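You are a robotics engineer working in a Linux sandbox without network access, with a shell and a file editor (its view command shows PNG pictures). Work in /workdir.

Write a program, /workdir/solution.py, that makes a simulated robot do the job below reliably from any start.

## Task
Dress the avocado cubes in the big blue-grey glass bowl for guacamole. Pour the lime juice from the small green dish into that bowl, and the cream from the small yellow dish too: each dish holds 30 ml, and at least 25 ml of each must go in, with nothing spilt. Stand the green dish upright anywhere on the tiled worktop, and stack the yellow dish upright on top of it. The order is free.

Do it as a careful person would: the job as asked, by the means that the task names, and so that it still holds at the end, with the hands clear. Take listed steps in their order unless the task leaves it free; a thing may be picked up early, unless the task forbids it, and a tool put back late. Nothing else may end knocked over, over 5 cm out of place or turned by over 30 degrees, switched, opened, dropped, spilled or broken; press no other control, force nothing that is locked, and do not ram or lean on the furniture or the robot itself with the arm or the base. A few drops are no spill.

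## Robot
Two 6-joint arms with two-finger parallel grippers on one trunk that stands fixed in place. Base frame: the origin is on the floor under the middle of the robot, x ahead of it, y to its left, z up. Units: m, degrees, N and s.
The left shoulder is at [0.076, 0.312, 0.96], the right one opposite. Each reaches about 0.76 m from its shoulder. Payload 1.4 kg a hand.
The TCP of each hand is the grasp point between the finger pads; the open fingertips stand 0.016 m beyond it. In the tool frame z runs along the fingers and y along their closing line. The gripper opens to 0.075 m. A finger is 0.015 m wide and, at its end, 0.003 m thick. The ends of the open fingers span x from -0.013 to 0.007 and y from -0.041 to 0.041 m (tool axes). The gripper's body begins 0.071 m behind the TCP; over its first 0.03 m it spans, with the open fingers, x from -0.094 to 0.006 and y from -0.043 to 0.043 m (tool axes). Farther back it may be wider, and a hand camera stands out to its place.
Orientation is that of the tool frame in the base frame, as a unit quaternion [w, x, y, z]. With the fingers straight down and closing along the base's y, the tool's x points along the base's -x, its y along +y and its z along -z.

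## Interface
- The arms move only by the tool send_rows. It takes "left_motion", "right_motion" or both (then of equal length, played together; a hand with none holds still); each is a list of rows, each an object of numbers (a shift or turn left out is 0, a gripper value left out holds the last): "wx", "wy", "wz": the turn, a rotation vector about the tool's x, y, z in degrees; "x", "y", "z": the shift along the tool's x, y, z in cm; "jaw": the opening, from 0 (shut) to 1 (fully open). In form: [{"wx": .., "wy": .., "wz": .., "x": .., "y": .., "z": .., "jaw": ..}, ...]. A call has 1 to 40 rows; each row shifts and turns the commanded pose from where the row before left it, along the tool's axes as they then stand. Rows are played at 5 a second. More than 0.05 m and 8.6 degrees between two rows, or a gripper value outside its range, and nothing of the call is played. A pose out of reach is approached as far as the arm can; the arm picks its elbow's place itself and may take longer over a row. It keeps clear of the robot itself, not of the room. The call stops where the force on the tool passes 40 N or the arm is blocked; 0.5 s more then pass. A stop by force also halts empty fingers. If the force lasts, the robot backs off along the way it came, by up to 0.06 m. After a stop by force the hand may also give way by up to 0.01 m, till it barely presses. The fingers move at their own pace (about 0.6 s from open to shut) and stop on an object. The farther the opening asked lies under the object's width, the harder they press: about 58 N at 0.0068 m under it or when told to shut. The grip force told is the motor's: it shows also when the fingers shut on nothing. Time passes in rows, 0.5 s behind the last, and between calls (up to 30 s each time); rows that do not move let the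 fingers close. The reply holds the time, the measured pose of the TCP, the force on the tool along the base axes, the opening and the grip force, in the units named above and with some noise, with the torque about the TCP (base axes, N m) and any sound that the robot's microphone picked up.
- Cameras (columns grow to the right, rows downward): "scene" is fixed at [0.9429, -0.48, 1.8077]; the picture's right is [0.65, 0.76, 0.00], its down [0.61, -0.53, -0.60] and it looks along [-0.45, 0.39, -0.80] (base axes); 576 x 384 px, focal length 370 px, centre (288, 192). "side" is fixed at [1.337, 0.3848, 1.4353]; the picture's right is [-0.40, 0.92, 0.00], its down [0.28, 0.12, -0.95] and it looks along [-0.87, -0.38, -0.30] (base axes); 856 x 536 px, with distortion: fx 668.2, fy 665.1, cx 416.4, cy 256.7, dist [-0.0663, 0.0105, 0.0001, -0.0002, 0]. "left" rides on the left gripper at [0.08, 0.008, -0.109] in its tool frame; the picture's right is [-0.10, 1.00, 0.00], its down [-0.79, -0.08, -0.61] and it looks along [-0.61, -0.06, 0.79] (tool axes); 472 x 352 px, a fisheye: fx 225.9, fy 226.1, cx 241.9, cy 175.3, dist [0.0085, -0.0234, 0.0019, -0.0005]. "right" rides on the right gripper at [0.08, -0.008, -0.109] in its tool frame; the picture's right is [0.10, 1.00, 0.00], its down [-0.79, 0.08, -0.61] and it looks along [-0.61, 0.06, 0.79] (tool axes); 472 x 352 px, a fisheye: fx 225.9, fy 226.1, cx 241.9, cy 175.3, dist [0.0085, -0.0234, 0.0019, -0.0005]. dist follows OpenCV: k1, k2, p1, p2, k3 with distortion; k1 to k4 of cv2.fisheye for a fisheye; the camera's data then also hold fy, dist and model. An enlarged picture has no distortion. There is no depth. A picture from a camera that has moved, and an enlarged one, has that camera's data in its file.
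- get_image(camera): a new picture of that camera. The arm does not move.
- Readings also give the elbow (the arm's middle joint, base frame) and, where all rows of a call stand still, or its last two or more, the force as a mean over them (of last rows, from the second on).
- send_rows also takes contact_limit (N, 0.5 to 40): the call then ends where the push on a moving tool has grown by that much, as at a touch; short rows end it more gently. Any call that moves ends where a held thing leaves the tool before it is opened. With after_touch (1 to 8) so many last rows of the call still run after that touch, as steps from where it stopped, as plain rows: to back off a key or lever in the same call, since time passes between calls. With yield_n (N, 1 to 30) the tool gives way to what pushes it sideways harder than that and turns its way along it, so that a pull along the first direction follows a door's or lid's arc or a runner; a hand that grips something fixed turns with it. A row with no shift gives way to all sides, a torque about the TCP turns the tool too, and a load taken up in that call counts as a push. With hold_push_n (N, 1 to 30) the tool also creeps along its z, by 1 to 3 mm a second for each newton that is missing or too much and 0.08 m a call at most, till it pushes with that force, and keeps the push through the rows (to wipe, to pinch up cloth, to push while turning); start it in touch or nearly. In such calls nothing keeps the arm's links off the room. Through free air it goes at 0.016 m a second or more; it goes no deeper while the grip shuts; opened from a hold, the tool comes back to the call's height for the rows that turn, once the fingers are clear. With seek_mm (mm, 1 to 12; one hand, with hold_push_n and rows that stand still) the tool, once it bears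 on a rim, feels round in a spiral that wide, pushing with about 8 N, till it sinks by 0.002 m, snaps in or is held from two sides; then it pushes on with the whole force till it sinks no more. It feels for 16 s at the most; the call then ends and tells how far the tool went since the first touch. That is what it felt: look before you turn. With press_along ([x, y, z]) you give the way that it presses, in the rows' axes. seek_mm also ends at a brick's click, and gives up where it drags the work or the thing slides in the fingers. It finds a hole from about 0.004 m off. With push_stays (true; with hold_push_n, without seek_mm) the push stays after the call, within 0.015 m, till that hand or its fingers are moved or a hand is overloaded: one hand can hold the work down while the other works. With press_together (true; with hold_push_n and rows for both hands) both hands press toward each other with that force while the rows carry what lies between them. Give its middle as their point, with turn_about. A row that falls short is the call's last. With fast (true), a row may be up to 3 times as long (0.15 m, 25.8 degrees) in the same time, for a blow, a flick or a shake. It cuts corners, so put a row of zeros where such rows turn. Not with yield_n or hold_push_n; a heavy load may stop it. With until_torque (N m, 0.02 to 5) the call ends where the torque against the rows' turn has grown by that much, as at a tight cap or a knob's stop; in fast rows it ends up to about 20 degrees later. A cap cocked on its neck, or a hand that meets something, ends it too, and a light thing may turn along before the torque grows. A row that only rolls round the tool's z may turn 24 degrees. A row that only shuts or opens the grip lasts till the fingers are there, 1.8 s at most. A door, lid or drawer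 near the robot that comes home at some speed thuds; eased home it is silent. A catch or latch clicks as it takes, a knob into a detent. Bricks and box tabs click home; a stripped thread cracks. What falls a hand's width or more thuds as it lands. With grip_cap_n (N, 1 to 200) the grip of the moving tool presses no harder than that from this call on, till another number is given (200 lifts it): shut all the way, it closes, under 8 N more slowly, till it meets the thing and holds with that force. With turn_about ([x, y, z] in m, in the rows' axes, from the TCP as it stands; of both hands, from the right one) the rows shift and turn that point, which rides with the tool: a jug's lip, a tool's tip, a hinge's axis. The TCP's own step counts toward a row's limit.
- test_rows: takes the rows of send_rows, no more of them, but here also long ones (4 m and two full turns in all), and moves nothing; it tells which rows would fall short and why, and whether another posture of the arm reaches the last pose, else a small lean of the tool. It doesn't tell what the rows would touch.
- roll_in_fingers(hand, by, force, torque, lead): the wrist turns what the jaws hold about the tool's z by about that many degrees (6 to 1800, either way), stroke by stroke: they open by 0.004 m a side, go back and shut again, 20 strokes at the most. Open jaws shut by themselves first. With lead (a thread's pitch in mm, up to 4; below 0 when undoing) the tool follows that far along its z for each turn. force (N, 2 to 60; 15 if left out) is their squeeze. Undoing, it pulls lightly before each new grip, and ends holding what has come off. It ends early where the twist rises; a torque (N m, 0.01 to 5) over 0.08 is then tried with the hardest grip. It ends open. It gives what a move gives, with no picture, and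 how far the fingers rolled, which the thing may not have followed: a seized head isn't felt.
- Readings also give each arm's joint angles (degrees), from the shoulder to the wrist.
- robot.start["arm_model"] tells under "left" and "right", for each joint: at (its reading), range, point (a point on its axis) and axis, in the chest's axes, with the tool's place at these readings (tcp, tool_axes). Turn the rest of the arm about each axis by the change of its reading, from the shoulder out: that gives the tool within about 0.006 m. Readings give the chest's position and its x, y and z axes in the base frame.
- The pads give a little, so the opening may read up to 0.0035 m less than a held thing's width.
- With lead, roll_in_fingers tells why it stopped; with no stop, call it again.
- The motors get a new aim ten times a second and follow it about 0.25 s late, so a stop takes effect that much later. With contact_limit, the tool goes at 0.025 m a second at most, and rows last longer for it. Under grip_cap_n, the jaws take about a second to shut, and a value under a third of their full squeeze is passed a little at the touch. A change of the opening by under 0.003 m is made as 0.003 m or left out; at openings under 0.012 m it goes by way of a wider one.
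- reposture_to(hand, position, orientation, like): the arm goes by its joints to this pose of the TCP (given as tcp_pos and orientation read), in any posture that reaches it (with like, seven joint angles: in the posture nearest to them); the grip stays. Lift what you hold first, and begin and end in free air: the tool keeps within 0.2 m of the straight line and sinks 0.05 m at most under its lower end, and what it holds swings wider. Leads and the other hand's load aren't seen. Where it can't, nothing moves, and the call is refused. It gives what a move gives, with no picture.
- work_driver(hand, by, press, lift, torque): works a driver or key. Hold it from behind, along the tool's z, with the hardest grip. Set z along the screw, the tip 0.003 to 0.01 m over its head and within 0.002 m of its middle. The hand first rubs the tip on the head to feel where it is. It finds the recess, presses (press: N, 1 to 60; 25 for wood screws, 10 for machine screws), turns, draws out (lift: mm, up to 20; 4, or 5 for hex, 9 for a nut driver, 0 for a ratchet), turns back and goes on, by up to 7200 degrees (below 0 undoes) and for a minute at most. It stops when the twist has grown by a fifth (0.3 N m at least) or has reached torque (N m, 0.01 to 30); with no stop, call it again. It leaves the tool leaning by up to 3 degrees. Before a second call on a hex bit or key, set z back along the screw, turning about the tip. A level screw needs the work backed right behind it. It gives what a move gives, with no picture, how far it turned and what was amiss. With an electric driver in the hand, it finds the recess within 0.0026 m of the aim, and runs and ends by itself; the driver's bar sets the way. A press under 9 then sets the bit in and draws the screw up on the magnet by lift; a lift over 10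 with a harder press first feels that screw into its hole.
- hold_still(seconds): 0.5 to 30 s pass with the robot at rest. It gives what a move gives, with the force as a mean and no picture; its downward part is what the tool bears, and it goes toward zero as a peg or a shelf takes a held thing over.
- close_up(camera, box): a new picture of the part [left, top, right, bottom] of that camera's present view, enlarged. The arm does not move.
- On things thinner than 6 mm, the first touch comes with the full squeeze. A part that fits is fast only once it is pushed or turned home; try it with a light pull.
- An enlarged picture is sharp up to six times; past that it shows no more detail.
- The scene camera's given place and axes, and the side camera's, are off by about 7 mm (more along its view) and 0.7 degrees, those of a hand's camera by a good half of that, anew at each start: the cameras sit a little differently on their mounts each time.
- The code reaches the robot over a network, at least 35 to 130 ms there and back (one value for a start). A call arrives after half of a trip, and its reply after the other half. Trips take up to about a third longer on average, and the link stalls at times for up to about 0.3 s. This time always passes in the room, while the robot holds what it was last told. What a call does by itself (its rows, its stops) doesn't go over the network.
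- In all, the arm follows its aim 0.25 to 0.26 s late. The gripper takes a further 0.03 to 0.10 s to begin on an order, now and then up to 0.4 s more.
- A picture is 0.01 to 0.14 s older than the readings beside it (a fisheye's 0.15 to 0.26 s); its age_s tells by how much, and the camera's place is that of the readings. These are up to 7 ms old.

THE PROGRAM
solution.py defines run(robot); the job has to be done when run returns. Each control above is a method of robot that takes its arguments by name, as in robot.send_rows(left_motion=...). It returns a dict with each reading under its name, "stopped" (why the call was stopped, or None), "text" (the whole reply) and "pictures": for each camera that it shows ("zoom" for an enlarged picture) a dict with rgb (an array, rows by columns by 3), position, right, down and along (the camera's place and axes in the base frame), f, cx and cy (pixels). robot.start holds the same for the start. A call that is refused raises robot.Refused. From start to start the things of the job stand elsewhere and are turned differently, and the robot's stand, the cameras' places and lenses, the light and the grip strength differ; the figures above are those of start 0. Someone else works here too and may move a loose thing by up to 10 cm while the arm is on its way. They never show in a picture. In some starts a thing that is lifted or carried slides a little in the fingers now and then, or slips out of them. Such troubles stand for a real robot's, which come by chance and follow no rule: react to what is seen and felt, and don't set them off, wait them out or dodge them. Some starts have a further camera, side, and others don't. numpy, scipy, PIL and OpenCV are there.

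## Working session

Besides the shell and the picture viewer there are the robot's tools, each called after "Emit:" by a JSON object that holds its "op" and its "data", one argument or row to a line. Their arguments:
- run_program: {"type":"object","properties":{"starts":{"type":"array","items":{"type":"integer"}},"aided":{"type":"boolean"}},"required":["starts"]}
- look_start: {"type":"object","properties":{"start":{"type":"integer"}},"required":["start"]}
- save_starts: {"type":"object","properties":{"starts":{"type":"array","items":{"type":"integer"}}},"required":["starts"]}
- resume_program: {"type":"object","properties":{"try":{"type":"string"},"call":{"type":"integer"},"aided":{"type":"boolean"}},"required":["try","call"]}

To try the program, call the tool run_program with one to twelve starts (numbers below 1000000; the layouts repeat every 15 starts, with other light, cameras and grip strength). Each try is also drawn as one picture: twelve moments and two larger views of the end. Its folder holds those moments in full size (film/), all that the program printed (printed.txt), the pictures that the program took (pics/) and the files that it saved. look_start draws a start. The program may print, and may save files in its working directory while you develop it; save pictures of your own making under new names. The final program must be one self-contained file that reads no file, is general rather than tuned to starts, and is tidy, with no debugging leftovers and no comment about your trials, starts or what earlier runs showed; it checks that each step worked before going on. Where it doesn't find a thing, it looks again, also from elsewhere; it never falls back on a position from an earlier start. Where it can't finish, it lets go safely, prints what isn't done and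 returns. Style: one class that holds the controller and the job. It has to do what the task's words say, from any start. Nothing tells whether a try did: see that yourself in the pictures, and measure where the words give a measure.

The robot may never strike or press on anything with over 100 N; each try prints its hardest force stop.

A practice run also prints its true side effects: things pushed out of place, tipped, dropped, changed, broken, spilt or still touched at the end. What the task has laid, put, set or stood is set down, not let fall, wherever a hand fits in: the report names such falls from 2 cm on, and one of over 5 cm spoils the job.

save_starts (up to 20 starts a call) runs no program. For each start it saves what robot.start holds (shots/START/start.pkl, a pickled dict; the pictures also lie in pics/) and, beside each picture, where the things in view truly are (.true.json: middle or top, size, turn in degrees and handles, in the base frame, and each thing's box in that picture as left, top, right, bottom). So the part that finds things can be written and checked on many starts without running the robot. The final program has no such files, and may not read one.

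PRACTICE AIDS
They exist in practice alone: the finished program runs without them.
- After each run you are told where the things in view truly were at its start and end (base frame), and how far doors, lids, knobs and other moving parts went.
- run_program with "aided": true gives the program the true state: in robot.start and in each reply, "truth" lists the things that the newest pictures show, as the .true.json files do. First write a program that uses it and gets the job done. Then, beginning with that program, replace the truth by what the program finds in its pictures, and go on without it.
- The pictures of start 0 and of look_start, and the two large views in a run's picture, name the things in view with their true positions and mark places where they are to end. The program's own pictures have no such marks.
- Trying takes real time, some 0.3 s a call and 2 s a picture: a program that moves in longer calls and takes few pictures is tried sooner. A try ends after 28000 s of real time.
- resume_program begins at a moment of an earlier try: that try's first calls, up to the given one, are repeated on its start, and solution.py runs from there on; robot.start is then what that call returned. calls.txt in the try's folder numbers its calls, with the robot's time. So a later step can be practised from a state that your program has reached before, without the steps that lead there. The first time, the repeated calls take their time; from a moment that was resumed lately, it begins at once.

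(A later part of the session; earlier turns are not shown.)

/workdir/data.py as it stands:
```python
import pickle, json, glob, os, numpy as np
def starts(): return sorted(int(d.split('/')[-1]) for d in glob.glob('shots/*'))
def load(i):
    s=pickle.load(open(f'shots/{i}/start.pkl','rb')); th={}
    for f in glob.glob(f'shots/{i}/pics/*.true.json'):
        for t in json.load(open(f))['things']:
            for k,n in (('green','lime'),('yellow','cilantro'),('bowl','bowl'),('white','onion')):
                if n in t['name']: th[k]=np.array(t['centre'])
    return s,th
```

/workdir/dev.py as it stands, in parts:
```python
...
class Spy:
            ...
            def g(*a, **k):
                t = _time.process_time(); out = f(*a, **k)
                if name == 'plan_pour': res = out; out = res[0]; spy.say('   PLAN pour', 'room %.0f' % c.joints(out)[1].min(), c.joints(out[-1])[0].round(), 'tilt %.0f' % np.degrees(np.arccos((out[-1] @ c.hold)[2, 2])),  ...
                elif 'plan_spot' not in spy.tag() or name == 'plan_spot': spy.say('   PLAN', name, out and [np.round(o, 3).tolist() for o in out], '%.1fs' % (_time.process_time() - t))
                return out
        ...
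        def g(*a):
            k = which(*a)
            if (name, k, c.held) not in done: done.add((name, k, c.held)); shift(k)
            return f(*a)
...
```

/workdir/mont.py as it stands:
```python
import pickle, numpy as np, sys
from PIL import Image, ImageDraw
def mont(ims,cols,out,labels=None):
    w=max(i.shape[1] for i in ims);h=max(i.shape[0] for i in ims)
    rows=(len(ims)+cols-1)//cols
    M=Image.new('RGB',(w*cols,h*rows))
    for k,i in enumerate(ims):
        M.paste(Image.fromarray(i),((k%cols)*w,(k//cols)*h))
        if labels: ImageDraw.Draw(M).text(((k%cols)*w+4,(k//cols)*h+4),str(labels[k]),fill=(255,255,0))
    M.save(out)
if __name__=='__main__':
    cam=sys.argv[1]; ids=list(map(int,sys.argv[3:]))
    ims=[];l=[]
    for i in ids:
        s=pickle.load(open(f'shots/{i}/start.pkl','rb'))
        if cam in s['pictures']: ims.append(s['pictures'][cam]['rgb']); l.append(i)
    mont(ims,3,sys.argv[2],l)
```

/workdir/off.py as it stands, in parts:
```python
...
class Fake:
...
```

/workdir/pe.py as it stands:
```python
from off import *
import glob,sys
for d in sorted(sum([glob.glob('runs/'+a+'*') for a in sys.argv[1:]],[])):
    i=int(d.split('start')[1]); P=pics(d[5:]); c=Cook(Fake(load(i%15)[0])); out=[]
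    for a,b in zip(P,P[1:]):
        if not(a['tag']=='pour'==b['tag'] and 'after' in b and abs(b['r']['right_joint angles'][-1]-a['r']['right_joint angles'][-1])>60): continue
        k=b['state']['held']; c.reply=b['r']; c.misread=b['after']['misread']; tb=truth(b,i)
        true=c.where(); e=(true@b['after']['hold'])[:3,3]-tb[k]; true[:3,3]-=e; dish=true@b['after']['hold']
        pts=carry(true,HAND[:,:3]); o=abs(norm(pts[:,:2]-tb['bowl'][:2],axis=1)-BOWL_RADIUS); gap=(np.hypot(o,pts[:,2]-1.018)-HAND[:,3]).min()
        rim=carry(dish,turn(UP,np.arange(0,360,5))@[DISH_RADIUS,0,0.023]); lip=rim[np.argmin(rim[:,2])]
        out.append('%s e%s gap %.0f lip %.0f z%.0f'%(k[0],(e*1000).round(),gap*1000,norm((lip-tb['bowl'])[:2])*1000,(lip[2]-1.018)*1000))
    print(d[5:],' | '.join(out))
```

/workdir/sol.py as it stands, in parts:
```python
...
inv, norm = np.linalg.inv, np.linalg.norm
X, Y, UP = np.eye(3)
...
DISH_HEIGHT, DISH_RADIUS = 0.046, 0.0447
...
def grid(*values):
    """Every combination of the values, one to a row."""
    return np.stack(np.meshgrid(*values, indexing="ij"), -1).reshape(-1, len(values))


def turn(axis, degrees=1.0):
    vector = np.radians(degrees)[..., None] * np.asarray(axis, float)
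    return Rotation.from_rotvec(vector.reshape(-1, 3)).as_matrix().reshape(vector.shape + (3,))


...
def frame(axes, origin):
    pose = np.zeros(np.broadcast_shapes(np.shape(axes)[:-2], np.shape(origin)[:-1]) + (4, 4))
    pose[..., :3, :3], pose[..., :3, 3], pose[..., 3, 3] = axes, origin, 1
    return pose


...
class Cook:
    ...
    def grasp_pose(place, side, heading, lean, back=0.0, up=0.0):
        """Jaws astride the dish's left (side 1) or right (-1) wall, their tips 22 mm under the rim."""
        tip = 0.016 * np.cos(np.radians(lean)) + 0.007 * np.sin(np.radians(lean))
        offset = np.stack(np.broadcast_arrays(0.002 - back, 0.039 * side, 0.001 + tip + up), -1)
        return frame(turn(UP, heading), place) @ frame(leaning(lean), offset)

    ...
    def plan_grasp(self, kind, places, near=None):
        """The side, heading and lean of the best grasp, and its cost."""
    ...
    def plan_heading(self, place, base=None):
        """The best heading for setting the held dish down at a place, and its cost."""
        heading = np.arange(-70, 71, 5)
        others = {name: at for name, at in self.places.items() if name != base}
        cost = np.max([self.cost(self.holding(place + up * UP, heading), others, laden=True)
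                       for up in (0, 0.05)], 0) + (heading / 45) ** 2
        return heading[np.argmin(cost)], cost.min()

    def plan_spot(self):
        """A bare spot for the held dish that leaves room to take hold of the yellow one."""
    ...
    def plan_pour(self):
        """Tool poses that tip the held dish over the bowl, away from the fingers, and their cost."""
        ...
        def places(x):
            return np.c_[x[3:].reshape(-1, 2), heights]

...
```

Emit:
{"op": "run_program", "data": {
  "starts": [104,94,100,95,96,93,101,92,103,99],
  "aided": true
}}

```text
start 104: the program ran to its end; ended at 173 s after 97 calls; force stops 0; side effects: none; picture: runs/019_start104/film.png
truly, at the start (base frame, m): dish of lime juice middle [0.6, -0.23, 0.933], turned 90.0 degrees; blue glass mixing bowl middle [0.543, -0.031, 0.964], turned 90.0 degrees; dish of chopped cilantro middle [0.581, -0.351, 0.933], turned 172.0 degrees; scored avocado cube middle [0.42, 0.396, 0.955], turned 12.0 degrees; scored avocado cube middle [0.421, 0.366, 0.956], turned 12.0 degrees; scored avocado cube middle [0.443, 0.401, 0.953], turned 12.0 degrees; part-spooned avocado half middle [0.443, 0.387, 0.954], turned 12.0 degrees; scored avocado cube middle [0.411, 0.328, 0.954], turned 2.0 degrees; scored avocado cube middle [0.442, 0.369, 0.955], turned 12.0 degrees; steel tablespoon middle [0.395, -0.047, 0.918], turned -84.0 degrees; scored avocado cube middle [0.459, 0.448, 0.952], turned -5.0 degrees; scored avocado cube middle [0.462, 0.47, 0.95], turned -5.0 degrees; scored avocado cube middle [0.407, 0.297, 0.955], turned 2.0 degrees; avocado cube middle [0.53, -0.085, 0.923], turned 87.0 degrees; scored avocado cube middle [0.437, 0.328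, 0.952], turned 2.0 degrees; scored avocado cube middle [0.481, 0.445, 0.952], turned -5.0 degrees
truly, at the end (base frame, m): dish of lime juice middle [0.614, -0.22, 0.933], turned 107.0 degrees; blue glass mixing bowl middle [0.543, -0.031, 0.964], turned 90.0 degrees; tiled worktop top [0.88, -0.23, 0.91], turned 90.0 degrees; dish of chopped cilantro middle [0.615, -0.222, 0.979], turned 172.0 degrees; scored avocado cube middle [0.42, 0.396, 0.955], turned 12.0 degrees; scored avocado cube middle [0.421, 0.366, 0.956], turned 12.0 degrees; scored avocado cube middle [0.443, 0.401, 0.953], turned 12.0 degrees; part-spooned avocado half middle [0.443, 0.387, 0.954], turned 12.0 degrees; scored avocado cube middle [0.411, 0.328, 0.954], turned 2.0 degrees; scored avocado cube middle [0.442, 0.369, 0.955], turned 12.0 degrees; scored avocado cube middle [0.459, 0.448, 0.952], turned -5.0 degrees; scored avocado cube middle [0.462, 0.47, 0.95], turned -5.0 degrees; scored avocado cube middle [0.407, 0.297, 0.955], turned 2.0 degrees; scored avocado cube middle [0.437, 0.328, 0.952], turned 2.0 degrees; scored avocado cube middle [0.481, 0.445, 0.952], turned -5.0 degrees; small avocado half middle [0.482, 0.459, 0.95], turned -5.0 degrees
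Done: both dishes are poured, and the yellow one stands on the green one.

start 94: the program ran to its end; ended at 183 s after 98 calls; force stops 0; side effects: none; picture: runs/019_start94/film.png
truly, at the start (base frame, m): dish of lime juice middle [0.6, -0.18, 0.933], turned 90.0 degrees; blue glass mixing bowl middle [0.543, 0.019, 0.964], turned 90.0 degrees; tiled worktop top [0.88, -0.18, 0.91], turned 90.0 degrees; dish of chopped cilantro middle [0.671, -0.295, 0.933], turned -76.0 degrees; scored avocado cube middle [0.421, 0.416, 0.956], turned 12.0 degrees; scored avocado cube middle [0.42, 0.446, 0.955], turned 12.0 degrees; scored avocado cube middle [0.411, 0.378, 0.954], turned 2.0 degrees; scored avocado cube middle [0.407, 0.347, 0.955], turned 2.0 degrees; part-spooned avocado half middle [0.443, 0.437, 0.954], turned 12.0 degrees; scored avocado cube middle [0.442, 0.419, 0.955], turned 12.0 degrees; scored avocado cube middle [0.443, 0.451, 0.953], turned 12.0 degrees; part-spooned avocado half middle [0.433, 0.363, 0.953], turned 2.0 degrees; scored avocado cube middle [0.437, 0.378, 0.952], turned 2.0 degrees; scored avocado cube middle [0.431, 0.347, 0.954], turned 2.0 degrees; small avocado half middle [0.482, 0.509, 0.95], turned -5.0 degrees; empty avocado skin middle [0.408, 0.277, 0.956], turned -137.0 degrees
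truly, at the end (base frame, m): dish of lime juice middle [0.55, -0.203, 0.933], turned 85.0 degrees; blue glass mixing bowl middle [0.543, 0.019, 0.964], turned 90.0 degrees; tiled worktop top [0.88, -0.18, 0.91], turned 90.0 degrees; dish of chopped cilantro middle [0.551, -0.204, 0.979], turned -56.0 degrees; scored avocado cube middle [0.421, 0.416, 0.956], turned 12.0 degrees; scored avocado cube middle [0.42, 0.446, 0.955], turned 12.0 degrees; scored avocado cube middle [0.411, 0.378, 0.954], turned 2.0 degrees; scored avocado cube middle [0.407, 0.347, 0.955], turned 2.0 degrees; part-spooned avocado half middle [0.443, 0.437, 0.954], turned 12.0 degrees; scored avocado cube middle [0.442, 0.419, 0.955], turned 12.0 degrees; scored avocado cube middle [0.443, 0.451, 0.953], turned 12.0 degrees; part-spooned avocado half middle [0.433, 0.363, 0.953], turned 2.0 degrees; scored avocado cube middle [0.437, 0.378, 0.952], turned 2.0 degrees; scored avocado cube middle [0.431, 0.347, 0.954], turned 2.0 degrees; small avocado half middle [0.482, 0.509, 0.95], turned -5.0 degrees; empty avocado skin middle [0.408, 0.277, 0.956], turned -137.0 degrees
Done: both dishes are poured, and the yellow one stands on the green one.

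start 100: the program ran to its end; ended at 188 s after 104 calls; force stops 0; side effects: none; picture: runs/019_start100/film.png
truly, at the start (base frame, m): dish of lime juice middle [0.6, -0.23, 0.933], turned 90.0 degrees; blue glass mixing bowl middle [0.543, -0.031, 0.964], turned 90.0 degrees; tiled worktop top [0.88, -0.23, 0.91], turned 90.0 degrees; dish of chopped cilantro middle [0.671, -0.345, 0.933], turned 17.0 degrees; scored avocado cube middle [0.42, 0.396, 0.955], turned 12.0 degrees; scored avocado cube middle [0.421, 0.366, 0.956], turned 12.0 degrees; scored avocado cube middle [0.443, 0.401, 0.953], turned 12.0 degrees; steel tablespoon middle [0.395, -0.047, 0.918], turned -84.0 degrees; part-spooned avocado half middle [0.443, 0.387, 0.954], turned 12.0 degrees; scored avocado cube middle [0.459, 0.448, 0.952], turned -5.0 degrees; scored avocado cube middle [0.442, 0.369, 0.955], turned 12.0 degrees; scored avocado cube middle [0.411, 0.328, 0.954], turned 2.0 degrees; scored avocado cube middle [0.462, 0.47, 0.95], turned -5.0 degrees; avocado cube middle [0.53, -0.085, 0.923], turned 87.0 degrees; scored avocado cube middle [0.407, 0.297, 0.955], turned 2.0 degrees; avocado cube middle [0.554, -0.098, 0.935], turned 92.0 degrees
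truly, at the end (base frame, m): dish of lime juice middle [0.581, -0.241, 0.933], turned 84.0 degrees; blue glass mixing bowl middle [0.543, -0.031, 0.964], turned 90.0 degrees; tiled worktop top [0.88, -0.23, 0.91], turned 90.0 degrees; dish of chopped cilantro middle [0.582, -0.242, 0.979], turned 21.0 degrees; scored avocado cube middle [0.42, 0.396, 0.955], turned 12.0 degrees; scored avocado cube middle [0.421, 0.366, 0.956], turned 12.0 degrees; scored avocado cube middle [0.443, 0.401, 0.953], turned 12.0 degrees; part-spooned avocado half middle [0.443, 0.387, 0.954], turned 12.0 degrees; scored avocado cube middle [0.459, 0.448, 0.952], turned -5.0 degrees; scored avocado cube middle [0.442, 0.369, 0.955], turned 12.0 degrees; scored avocado cube middle [0.411, 0.328, 0.954], turned 2.0 degrees; scored avocado cube middle [0.462, 0.47, 0.95], turned -5.0 degrees; scored avocado cube middle [0.407, 0.297, 0.955], turned 2.0 degrees; scored avocado cube middle [0.481, 0.445, 0.952], turned -5.0 degrees; small avocado half middle [0.482, 0.459, 0.95], turned -5.0 degrees; scored avocado cube middle [0.437, 0.328, 0.952], turned 2.0 degrees
Done: both dishes are poured, and the yellow one stands on the green one.

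start 95: the program ran to its end; ended at 186 s after 108 calls; force stops 0; side effects: none; picture: runs/019_start95/film.png
truly, at the start (base frame, m): dish of lime juice middle [0.6, -0.23, 0.933], turned 90.0 degrees; blue glass mixing bowl middle [0.543, -0.031, 0.964], turned 90.0 degrees; tiled worktop top [0.88, -0.23, 0.91], turned 90.0 degrees; dish of chopped cilantro middle [0.726, -0.286, 0.933], turned 114.0 degrees; scored avocado cube middle [0.42, 0.396, 0.955], turned 12.0 degrees; scored avocado cube middle [0.421, 0.366, 0.956], turned 12.0 degrees; scored avocado cube middle [0.443, 0.401, 0.953], turned 12.0 degrees; part-spooned avocado half middle [0.443, 0.387, 0.954], turned 12.0 degrees; scored avocado cube middle [0.411, 0.328, 0.954], turned 2.0 degrees; scored avocado cube middle [0.442, 0.369, 0.955], turned 12.0 degrees; scored avocado cube middle [0.459, 0.448, 0.952], turned -5.0 degrees; scored avocado cube middle [0.462, 0.47, 0.95], turned -5.0 degrees; scored avocado cube middle [0.407, 0.297, 0.955], turned 2.0 degrees; steel tablespoon middle [0.395, -0.047, 0.918], turned -84.0 degrees; scored avocado cube middle [0.437, 0.328, 0.952], turned 2.0 degrees; part-spooned avocado half middle [0.433, 0.313, 0.953], turned 2.0 degrees
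truly, at the end (base frame, m): dish of lime juice middle [0.586, -0.248, 0.933], turned 89.0 degrees; blue glass mixing bowl middle [0.543, -0.031, 0.964], turned 90.0 degrees; tiled worktop top [0.88, -0.23, 0.91], turned 90.0 degrees; dish of chopped cilantro middle [0.588, -0.248, 0.979], turned 109.0 degrees; scored avocado cube middle [0.42, 0.396, 0.955], turned 12.0 degrees; scored avocado cube middle [0.421, 0.366, 0.956], turned 12.0 degrees; scored avocado cube middle [0.443, 0.401, 0.953], turned 12.0 degrees; part-spooned avocado half middle [0.443, 0.387, 0.954], turned 12.0 degrees; scored avocado cube middle [0.411, 0.328, 0.954], turned 2.0 degrees; scored avocado cube middle [0.442, 0.369, 0.955], turned 12.0 degrees; scored avocado cube middle [0.459, 0.448, 0.952], turned -5.0 degrees; scored avocado cube middle [0.462, 0.47, 0.95], turned -5.0 degrees; scored avocado cube middle [0.407, 0.297, 0.955], turned 2.0 degrees; scored avocado cube middle [0.437, 0.328, 0.952], turned 2.0 degrees; part-spooned avocado half middle [0.433, 0.313, 0.953], turned 2.0 degrees; scored avocado cube middle [0.481, 0.445, 0.952], turned -5.0 degrees
Done: both dishes are poured, and the yellow one stands on the green one.

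start 96: the program ran to its end; ended at 181 s after 97 calls; force stops 0; side effects: none; picture: runs/019_start96/film.png
truly, at the start (base frame, m): dish of lime juice middle [0.6, -0.33, 0.933], turned 90.0 degrees; blue glass mixing bowl middle [0.543, -0.131, 0.964], turned 90.0 degrees; tiled worktop top [0.88, -0.33, 0.91], turned 90.0 degrees; dish of chopped cilantro middle [0.736, -0.353, 0.933], turned -40.0 degrees; steel tablespoon middle [0.395, -0.147, 0.918], turned -84.0 degrees; scored avocado cube middle [0.42, 0.296, 0.955], turned 12.0 degrees; scored avocado cube middle [0.421, 0.266, 0.956], turned 12.0 degrees; scored avocado cube middle [0.443, 0.301, 0.953], turned 12.0 degrees; scored avocado cube middle [0.459, 0.348, 0.952], turned -5.0 degrees; scored avocado cube middle [0.462, 0.37, 0.95], turned -5.0 degrees; part-spooned avocado half middle [0.443, 0.287, 0.954], turned 12.0 degrees; scored avocado cube middle [0.442, 0.269, 0.955], turned 12.0 degrees; small avocado half middle [0.482, 0.359, 0.95], turned -5.0 degrees; scored avocado cube middle [0.483, 0.371, 0.949], turned -5.0 degrees; scored avocado cube middle [0.481, 0.345, 0.952], turned -5.0 degrees; scored avocado cube middle [0.411, 0.228, 0.954], turned 2.0 degrees
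truly, at the end (base frame, m): dish of lime juice middle [0.563, -0.4, 0.933], turned 88.0 degrees; blue glass mixing bowl middle [0.543, -0.131, 0.964], turned 90.0 degrees; tiled worktop top [0.88, -0.33, 0.91], turned 90.0 degrees; dish of chopped cilantro middle [0.565, -0.402, 0.979], turned -39.0 degrees; scored avocado cube middle [0.42, 0.296, 0.955], turned 12.0 degrees; scored avocado cube middle [0.421, 0.266, 0.956], turned 12.0 degrees; scored avocado cube middle [0.443, 0.301, 0.953], turned 12.0 degrees; scored avocado cube middle [0.459, 0.348, 0.952], turned -5.0 degrees; scored avocado cube middle [0.462, 0.37, 0.95], turned -5.0 degrees; part-spooned avocado half middle [0.443, 0.287, 0.954], turned 12.0 degrees; scored avocado cube middle [0.442, 0.269, 0.955], turned 12.0 degrees; small avocado half middle [0.482, 0.359, 0.95], turned -5.0 degrees; scored avocado cube middle [0.483, 0.371, 0.949], turned -5.0 degrees; scored avocado cube middle [0.481, 0.345, 0.952], turned -5.0 degrees; scored avocado cube middle [0.411, 0.228, 0.954], turned 2.0 degrees; scored avocado cube middle [0.504, 0.369, 0.951], turned -5.0 degrees
Done: both dishes are poured, and the yellow one stands on the green one.

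start 93: the program ran to its end; ended at 190 s after 100 calls; force stops 0; side effects: none; picture: runs/019_start93/film.png
truly, at the start (base frame, m): dish of lime juice middle [0.582, -0.324, 0.933], turned 118.0 degrees; blue glass mixing bowl middle [0.543, -0.131, 0.964], turned 90.0 degrees; dish of chopped cilantro middle [0.655, -0.458, 0.933], turned 0.0 degrees; steel tablespoon middle [0.395, -0.147, 0.918], turned -84.0 degrees; scored avocado cube middle [0.42, 0.296, 0.955], turned 12.0 degrees; scored avocado cube middle [0.421, 0.266, 0.956], turned 12.0 degrees; scored avocado cube middle [0.443, 0.301, 0.953], turned 12.0 degrees; scored avocado cube middle [0.459, 0.348, 0.952], turned -5.0 degrees; part-spooned avocado half middle [0.443, 0.287, 0.954], turned 12.0 degrees; scored avocado cube middle [0.442, 0.269, 0.955], turned 12.0 degrees; small avocado half middle [0.482, 0.359, 0.95], turned -5.0 degrees; scored avocado cube middle [0.483, 0.371, 0.949], turned -5.0 degrees; scored avocado cube middle [0.481, 0.345, 0.952], turned -5.0 degrees; scored avocado cube middle [0.411, 0.228, 0.954], turned 2.0 degrees; scored avocado cube middle [0.437, 0.228, 0.952], turned 2.0 degrees; scored avocado cube middle [0.407, 0.197, 0.955], turned 2.0 degrees
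truly, at the end (base frame, m): dish of lime juice middle [0.566, -0.351, 0.933], turned 111.0 degrees; blue glass mixing bowl middle [0.543, -0.131, 0.964], turned 90.0 degrees; tiled worktop top [0.88, -0.33, 0.91], turned 90.0 degrees; dish of chopped cilantro middle [0.566, -0.355, 0.979], turned 28.0 degrees; scored avocado cube middle [0.42, 0.296, 0.955], turned 12.0 degrees; scored avocado cube middle [0.421, 0.266, 0.956], turned 12.0 degrees; scored avocado cube middle [0.443, 0.301, 0.953], turned 12.0 degrees; scored avocado cube middle [0.459, 0.348, 0.952], turned -5.0 degrees; part-spooned avocado half middle [0.443, 0.287, 0.954], turned 12.0 degrees; scored avocado cube middle [0.442, 0.269, 0.955], turned 12.0 degrees; small avocado half middle [0.482, 0.359, 0.95], turned -5.0 degrees; scored avocado cube middle [0.483, 0.371, 0.949], turned -5.0 degrees; scored avocado cube middle [0.481, 0.345, 0.952], turned -5.0 degrees; scored avocado cube middle [0.411, 0.228, 0.954], turned 2.0 degrees; scored avocado cube middle [0.504, 0.369, 0.951], turned -5.0 degrees; scored avocado cube middle [0.437, 0.228, 0.952], turned 2.0 degrees
Done: both dishes are poured, and the yellow one stands on the green one.

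start 101: the program ran to its end; ended at 177 s after 100 calls; force stops 0; side effects: none; picture: runs/019_start101/film.png
truly, at the start (base frame, m): dish of lime juice middle [0.6, -0.23, 0.933], turned 90.0 degrees; blue glass mixing bowl middle [0.543, -0.031, 0.964], turned 90.0 degrees; tiled worktop top [0.88, -0.23, 0.91], turned 90.0 degrees; dish of chopped cilantro middle [0.661, -0.338, 0.933], turned -176.0 degrees; scored avocado cube middle [0.42, 0.396, 0.955], turned 12.0 degrees; scored avocado cube middle [0.421, 0.366, 0.956], turned 12.0 degrees; scored avocado cube middle [0.443, 0.401, 0.953], turned 12.0 degrees; part-spooned avocado half middle [0.443, 0.387, 0.954], turned 12.0 degrees; scored avocado cube middle [0.411, 0.328, 0.954], turned 2.0 degrees; scored avocado cube middle [0.442, 0.369, 0.955], turned 12.0 degrees; steel tablespoon middle [0.395, -0.047, 0.918], turned -84.0 degrees; scored avocado cube middle [0.407, 0.297, 0.955], turned 2.0 degrees; scored avocado cube middle [0.437, 0.328, 0.952], turned 2.0 degrees; avocado cube middle [0.53, -0.085, 0.923], turned 87.0 degrees; part-spooned avocado half middle [0.433, 0.313, 0.953], turned 2.0 degrees; small avocado half middle [0.482, 0.459, 0.95], turned -5.0 degrees
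truly, at the end (base frame, m): dish of lime juice middle [0.554, -0.244, 0.933], turned 84.0 degrees; blue glass mixing bowl middle [0.543, -0.031, 0.964], turned 90.0 degrees; tiled worktop top [0.88, -0.23, 0.91], turned 90.0 degrees; dish of chopped cilantro middle [0.556, -0.243, 0.979], turned -178.0 degrees; scored avocado cube middle [0.42, 0.396, 0.955], turned 12.0 degrees; scored avocado cube middle [0.421, 0.366, 0.956], turned 12.0 degrees; scored avocado cube middle [0.443, 0.401, 0.953], turned 12.0 degrees; part-spooned avocado half middle [0.443, 0.387, 0.954], turned 12.0 degrees; scored avocado cube middle [0.411, 0.328, 0.954], turned 2.0 degrees; scored avocado cube middle [0.442, 0.369, 0.955], turned 12.0 degrees; scored avocado cube middle [0.407, 0.297, 0.955], turned 2.0 degrees; scored avocado cube middle [0.437, 0.328, 0.952], turned 2.0 degrees; part-spooned avocado half middle [0.433, 0.313, 0.953], turned 2.0 degrees; small avocado half middle [0.482, 0.459, 0.95], turned -5.0 degrees; scored avocado cube middle [0.483, 0.471, 0.949], turned -5.0 degrees; scored avocado cube middle [0.431, 0.297, 0.954], turned 2.0 degrees
Done: both dishes are poured, and the yellow one stands on the green one.

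start 92: the program ran to its end; ended at 177 s after 95 calls; force stops 0; side effects: none; picture: runs/019_start92/film.png
truly, at the start (base frame, m): dish of lime juice middle [0.665, -0.222, 0.933], turned 98.0 degrees; blue glass mixing bowl middle [0.543, -0.031, 0.964], turned 90.0 degrees; tiled worktop top [0.88, -0.23, 0.91], turned 90.0 degrees; dish of chopped cilantro middle [0.633, -0.343, 0.933], turned -98.0 degrees; scored avocado cube middle [0.42, 0.396, 0.955], turned 12.0 degrees; scored avocado cube middle [0.421, 0.366, 0.956], turned 12.0 degrees; scored avocado cube middle [0.443, 0.401, 0.953], turned 12.0 degrees; steel tablespoon middle [0.395, -0.047, 0.918], turned -84.0 degrees; part-spooned avocado half middle [0.443, 0.387, 0.954], turned 12.0 degrees; scored avocado cube middle [0.459, 0.448, 0.952], turned -5.0 degrees; scored avocado cube middle [0.411, 0.328, 0.954], turned 2.0 degrees; scored avocado cube middle [0.442, 0.369, 0.955], turned 12.0 degrees; scored avocado cube middle [0.462, 0.47, 0.95], turned -5.0 degrees; scored avocado cube middle [0.407, 0.297, 0.955], turned 2.0 degrees; avocado cube middle [0.53, -0.085, 0.923], turned 87.0 degrees; avocado cube middle [0.493, -0.062, 0.928], turned 97.0 degrees
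truly, at the end (base frame, m): dish of lime juice middle [0.596, -0.229, 0.933], turned 112.0 degrees; blue glass mixing bowl middle [0.543, -0.031, 0.964], turned 90.0 degrees; tiled worktop top [0.88, -0.23, 0.91], turned 90.0 degrees; dish of chopped cilantro middle [0.597, -0.229, 0.979], turned -102.0 degrees; scored avocado cube middle [0.42, 0.396, 0.955], turned 12.0 degrees; scored avocado cube middle [0.421, 0.366, 0.956], turned 12.0 degrees; scored avocado cube middle [0.443, 0.401, 0.953], turned 12.0 degrees; part-spooned avocado half middle [0.443, 0.387, 0.954], turned 12.0 degrees; scored avocado cube middle [0.459, 0.448, 0.952], turned -5.0 degrees; scored avocado cube middle [0.411, 0.328, 0.954], turned 2.0 degrees; scored avocado cube middle [0.442, 0.369, 0.955], turned 12.0 degrees; scored avocado cube middle [0.462, 0.47, 0.95], turned -5.0 degrees; scored avocado cube middle [0.407, 0.297, 0.955], turned 2.0 degrees; scored avocado cube middle [0.481, 0.445, 0.952], turned -5.0 degrees; scored avocado cube middle [0.437, 0.328, 0.952], turned 2.0 degrees; small avocado half middle [0.482, 0.459, 0.95], turned -5.0 degrees
Done: both dishes are poured, and the yellow one stands on the green one.

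start 103: the program ran to its end; ended at 176 s after 96 calls; force stops 0; side effects: none; picture: runs/019_start103/film.png
truly, at the start (base frame, m): dish of lime juice middle [0.55, -0.38, 0.933], turned 90.0 degrees; blue glass mixing bowl middle [0.493, -0.181, 0.964], turned 90.0 degrees; tiled worktop top [0.83, -0.38, 0.91], turned 90.0 degrees; dish of chopped cilantro middle [0.681, -0.434, 0.933], turned 139.0 degrees; scored avocado cube middle [0.37, 0.246, 0.955], turned 12.0 degrees; scored avocado cube middle [0.371, 0.216, 0.956], turned 12.0 degrees; scored avocado cube middle [0.393, 0.251, 0.953], turned 12.0 degrees; scored avocado cube middle [0.409, 0.298, 0.952], turned -5.0 degrees; scored avocado cube middle [0.412, 0.32, 0.95], turned -5.0 degrees; part-spooned avocado half middle [0.393, 0.237, 0.954], turned 12.0 degrees; scored avocado cube middle [0.392, 0.219, 0.955], turned 12.0 degrees; scored avocado cube middle [0.431, 0.295, 0.952], turned -5.0 degrees; small avocado half middle [0.432, 0.309, 0.95], turned -5.0 degrees; scored avocado cube middle [0.433, 0.321, 0.949], turned -5.0 degrees; scored avocado cube middle [0.361, 0.178, 0.954], turned 2.0 degrees; scored avocado cube middle [0.453, 0.299, 0.952], turned -5.0 degrees
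truly, at the end (base frame, m): dish of lime juice middle [0.535, -0.402, 0.933], turned 91.0 degrees; blue glass mixing bowl middle [0.493, -0.181, 0.964], turned 90.0 degrees; tiled worktop top [0.83, -0.38, 0.91], turned 90.0 degrees; dish of chopped cilantro middle [0.535, -0.402, 0.979], turned 130.0 degrees; scored avocado cube middle [0.37, 0.246, 0.955], turned 12.0 degrees; scored avocado cube middle [0.371, 0.216, 0.956], turned 12.0 degrees; scored avocado cube middle [0.393, 0.251, 0.953], turned 12.0 degrees; scored avocado cube middle [0.409, 0.298, 0.952], turned -5.0 degrees; scored avocado cube middle [0.412, 0.32, 0.95], turned -5.0 degrees; part-spooned avocado half middle [0.393, 0.237, 0.954], turned 12.0 degrees; scored avocado cube middle [0.392, 0.219, 0.955], turned 12.0 degrees; scored avocado cube middle [0.431, 0.295, 0.952], turned -5.0 degrees; small avocado half middle [0.432, 0.309, 0.95], turned -5.0 degrees; scored avocado cube middle [0.433, 0.321, 0.949], turned -5.0 degrees; scored avocado cube middle [0.361, 0.178, 0.954], turned 2.0 degrees; scored avocado cube middle [0.453, 0.299, 0.952], turned -5.0 degrees
Done: both dishes are poured, and the yellow one stands on the green one.

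start 99: the program ran to its end; ended at 212 s after 123 calls; force stops 0; side effects: none; picture: runs/019_start99/film.png
truly, at the start (base frame, m): dish of lime juice middle [0.628, -0.33, 0.933], turned 178.0 degrees; blue glass mixing bowl middle [0.543, -0.131, 0.964], turned 90.0 degrees; tiled worktop top [0.88, -0.33, 0.91], turned 90.0 degrees; dish of chopped cilantro middle [0.646, -0.442, 0.933], turned 77.0 degrees; steel tablespoon middle [0.395, -0.147, 0.918], turned -84.0 degrees; avocado cube middle [0.493, -0.162, 0.928], turned 97.0 degrees; avocado cube middle [0.53, -0.185, 0.923], turned 87.0 degrees; scored avocado cube middle [0.462, 0.37, 0.95], turned -5.0 degrees; scored avocado cube middle [0.42, 0.296, 0.955], turned 12.0 degrees; scored avocado cube middle [0.459, 0.348, 0.952], turned -5.0 degrees; avocado cube middle [0.525, -0.152, 0.935], turned 115.0 degrees; avocado cube middle [0.514, -0.133, 0.936], turned 93.0 degrees; scored avocado cube middle [0.443, 0.301, 0.953], turned 12.0 degrees; scored avocado cube middle [0.421, 0.266, 0.956], turned 12.0 degrees; avocado cube middle [0.554, -0.198, 0.935], turned 92.0 degrees; scored avocado cube middle [0.483, 0.371, 0.949], turned -5.0 degrees
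truly, at the end (base frame, m): dish of lime juice middle [0.597, -0.327, 0.933], turned -153.0 degrees; blue glass mixing bowl middle [0.543, -0.131, 0.964], turned 90.0 degrees; tiled worktop top [0.88, -0.33, 0.91], turned 90.0 degrees; dish of chopped cilantro middle [0.598, -0.328, 0.979], turned 76.0 degrees; scored avocado cube middle [0.462, 0.37, 0.95], turned -5.0 degrees; scored avocado cube middle [0.42, 0.296, 0.955], turned 12.0 degrees; scored avocado cube middle [0.459, 0.348, 0.952], turned -5.0 degrees; steel tablespoon middle [0.395, -0.147, 0.918], turned -84.0 degrees; scored avocado cube middle [0.443, 0.301, 0.953], turned 12.0 degrees; scored avocado cube middle [0.421, 0.266, 0.956], turned 12.0 degrees; scored avocado cube middle [0.483, 0.371, 0.949], turned -5.0 degrees; small avocado half middle [0.482, 0.359, 0.95], turned -5.0 degrees; scored avocado cube middle [0.481, 0.345, 0.952], turned -5.0 degrees; part-spooned avocado half middle [0.443, 0.287, 0.954], turned 12.0 degrees; scored avocado cube middle [0.442, 0.269, 0.955], turned 12.0 degrees; avocado cube middle [0.494, -0.161, 0.927], turned 98.0 degrees
Setback: the yellow dish is not in the fingers
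Done: both dishes are poured, and the yellow one stands on the green one.
```

```bash
cd /workdir && python3 sm.py 019; python3 pe.py 019; grep -n "stopped" runs/019_*/trace.txt | cut -c6-150
```

```text
019_start92 | pour t108@[ -5 -17 127], g lean 53>54, down z0.935 t3, MOVED:y#64[4 0 0], pour t104@[ 10  -7 128], y lean 56>56, down z0.980 t2, END [ 1  0 46] at [ 0.596 -0.229] | BIG b#84:28/0.75
019_start93 | pour t110@[  8 -15 122], g lean 55>54, down z0.935 t4, MOVED:y#66[ 5 -3  1], pour t105@[-31  14 119], y lean 55>46, down z0.980 t1, END [ 0 -4 46] at [ 0.566 -0.351] | BIG b#11:25/0.90 b#22:25/0.93 b#37:27/0.93 b#41:28/0.91 y#52:27/0.96 y#55:25/0.95 b#100:26/0.90
019_start94 | MOVED:g#20[4 2 1], pour t102@[ -8 -16 127], g lean 55>55, down z0.935 t3, pour t103@[-16 -28 123], y lean 54>54, down z0.980 t2, END [ 1 -1 46] at [ 0.55  -0.203] 
019_start95 | pour t108@[-25 -34 122], g lean 56>55, down z0.935 t3, MOVED:y#74[7 1 1], pour t103@[  9 -11 117], y lean 56>56, down z0.979 t2, END [ 2  0 46] at [ 0.586 -0.248] 
019_start96 | pour t108@[  3 -15 120], g lean 55>56, down z0.936 t4, pour t109@[  8  31 121], y lean 57>57, down z0.980 t3, END [ 2 -2 46] at [ 0.563 -0.4  ] | BIG b#38:25/0.72
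019_start99 | pour t103@[  2 -13 123], g lean 56>46, down z0.933 t1, STOP#68 ght hand): the held thing left the tool;, down z0.933 t0, pour t108@[  1 -17 121], y lean 56>55, down z0.981 t3, END [ 1 -1 46] at [ 0.597 -0.327] 
019_start100 | pour t102@[-14 -33 118], g lean 56>43, down z0.933 t0, pour t103@[  4 -21 119], y lean 51>48, down z0.979 t0, END [ 1 -1 46] at [ 0.581 -0.241] 
019_start101 | pour t103@[-19 -34 111], g lean 56>42, down z0.933 t0, pour t110@[-27 -37 122], y lean 56>56, down z0.980 t2, END [ 2  1 46] at [ 0.554 -0.244] 
019_start103 | pour t108@[ 12 -15 121], g lean 56>55, down z0.935 t3, pour t109@[ 12 -15 124], y lean 55>55, down z0.980 t1, END [ 0  0 46] at [ 0.535 -0.402] 
019_start104 | MOVED:g#18[4 0 1], pour t110@[ 29  -5 117], g lean 54>55, down z0.934 t2, pour t110@[-12 -32 118], y lean 54>54, down z0.980 t1, END [ 1 -2 46] at [ 0.614 -0.22 ] 
019_start100 g e[-9. -3.  8.] gap 25 lip 34 z15 | y e[-8. -2.  7.] gap 33 lip 13 z16
019_start101 g e[-5. -2.  5.] gap 19 lip 33 z8 | y e[-6. -1.  2.] gap 25 lip 42 z18
019_start103 g e[-9. -0.  3.] gap 27 lip 14 z17 | y e[-8.  0.  1.] gap 30 lip 14 z20
019_start104 g e[-22.  -3.   6.] gap 15 lip 24 z13 | y e[-23.   0.   6.] gap 26 lip 29 z14
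019_start92 g e[ 7. -1. -1.] gap 29 lip 16 z23 | y e[ 8. -1. -2.] gap 35 lip 1 z25
019_start93 g e[-0.  3. -0.] gap 27 lip 11 z18 | y e[13. 12.  4.] gap 27 lip 29 z15
019_start94 g e[ 2. -2. -3.] gap 38 lip 19 z24 | y e[ 2. -2.  1.] gap 38 lip 32 z20
019_start95 g e[-5. -1.  3.] gap 27 lip 38 z18 | y e[-9. -2.  5.] gap 24 lip 3 z14
019_start96 g e[-7. -2.  2.] gap 25 lip 9 z16 | y e[-14.  -5.   4.] gap 29 lip 28 z17
019_start99 g e[ 2. -1.  2.] gap 31 lip 10 z20 | y e[-0. -0.  2.] gap 27 lip 10 z17
019_start99/trace.txt:58:#68 t117.5 pick/rise/line n8 at [ 0.643 -0.472  1.002] err [ 8. -2. -7.] w 0.0 y [0.636, -0.437, 0.933] t0 stopped in ro
```

View /workdir/runs/019_start99/film.png

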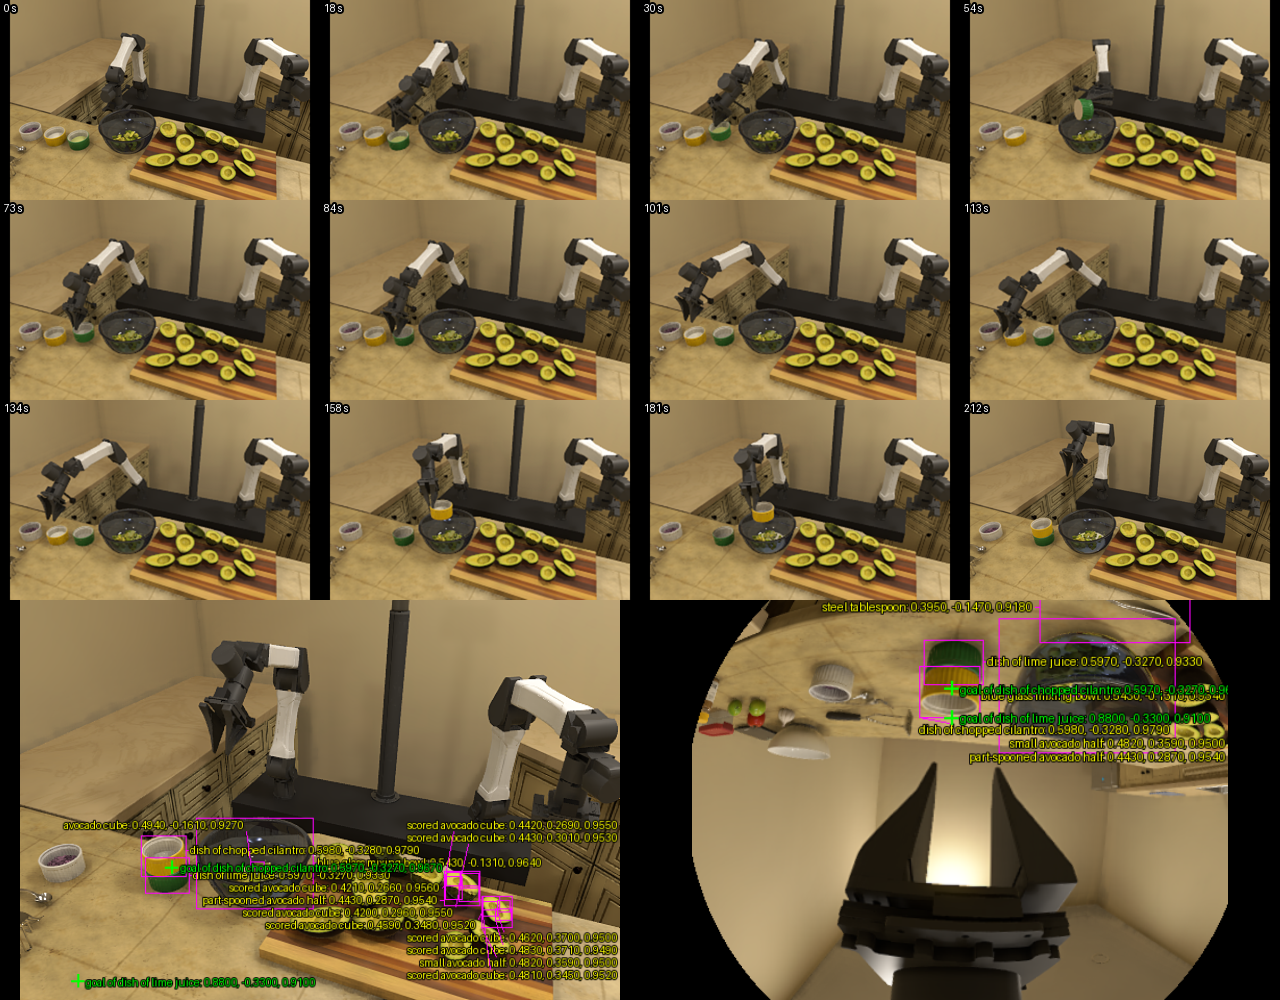

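```bash
cd /workdir && cat > mc.py <<'E'
from off import *
rng=np.random.default_rng(0); c=Cook(Fake(load(0)[0])); N=0; bad=[]; rows=[]
L=[load(i)[1] for i in range(15)]
print('green rel',[((np.array(t['green'])-t['bowl'])[:2]*1000).round().astype(int).tolist() for t in L]); print('yellow rel',[((np.array(t['yellow'])-t['bowl'])[:2]*1000).round().astype(int).tolist() for t in L])
while N<300:
    b=np.array(L[rng.integers(15)]['bowl']); g=b+[rng.uniform(0.035,0.13),rng.uniform(-0.265,-0.175),-0.031]; y=b+[rng.uniform(0.035,0.2),rng.uniform(-0.33,-0.22),-0.031]; w=b+[0.117,-0.439,-0.031]
    if norm(g-y)<0.105 or norm((g-b)[:2])<0.18 or norm(y-w)<0.105: continue
    N+=1; c.places=dict(bowl=b,green=g,yellow=y,white=w); c.held=None
    side,h,lean,cg=c.plan_grasp('green',c.places); cy0=c.plan_grasp('yellow',c.places)[3]
    if cg>100: bad.append(('g',(g-b)[:2].round(3),(y-b)[:2].round(3),round(cy0))); continue
    c.hold=inv(c.grasp_pose(g,side,h,lean))@frame(turn(UP,h),g); c.held='green'; c.origin=c.places.pop('green'); cp=c.plan_pour()[1]
    c.spots=list(grid(np.arange(b[0], 0.71, 0.025), np.arange(-0.55, 0.01, 0.025), [0.933])); c.spots=[s for s in c.spots if norm((s-b)[:2])<0.36 and s[1]<b[1]][::3]
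    spot,h=c.plan_spot(); c.places['green']=spot; c.held=None; side,h,lean,cy=c.plan_grasp('yellow',c.places)
    c.hold=inv(c.grasp_pose(y,side,h,lean))@frame(turn(UP,h),y); c.held='yellow'; c.places.pop('yellow'); cq=c.plan_pour()[1]; cs=c.plan_heading(spot+DISH_HEIGHT*UP,'green')[1]
    rows.append((cg,cp,cy,cq,cs))
    if max(rows[-1])>100: bad.append((np.round(rows[-1]),g.round(3),y.round(3)))
print(np.percentile(rows,[50,90,99,100],axis=0).round(1)); print(len(bad),*bad,sep='\n')
E
timeout 570 python3 mc.py
```

```text
green rel [[38, -219], [57, -199], [122, -191], [39, -193], [57, -199], [57, -199], [57, -199], [43, -261], [47, -181], [85, -199], [57, -199], [57, -199], [90, -198], [57, -199], [57, -199]]
yellow rel [[148, -314], [58, -311], [90, -312], [112, -327], [128, -314], [183, -255], [193, -222], [186, -245], [185, -299], [103, -311], [128, -314], [118, -307], [169, -310], [188, -253], [38, -320]]
[[0.  2.5 0.3 1.9 0. ]
 [0.7 2.5 2.7 2.5 0. ]
 [2.6 3.  7.8 3.  0.6]
 [3.1 3.  9.2 3.  0.6]]
0
```

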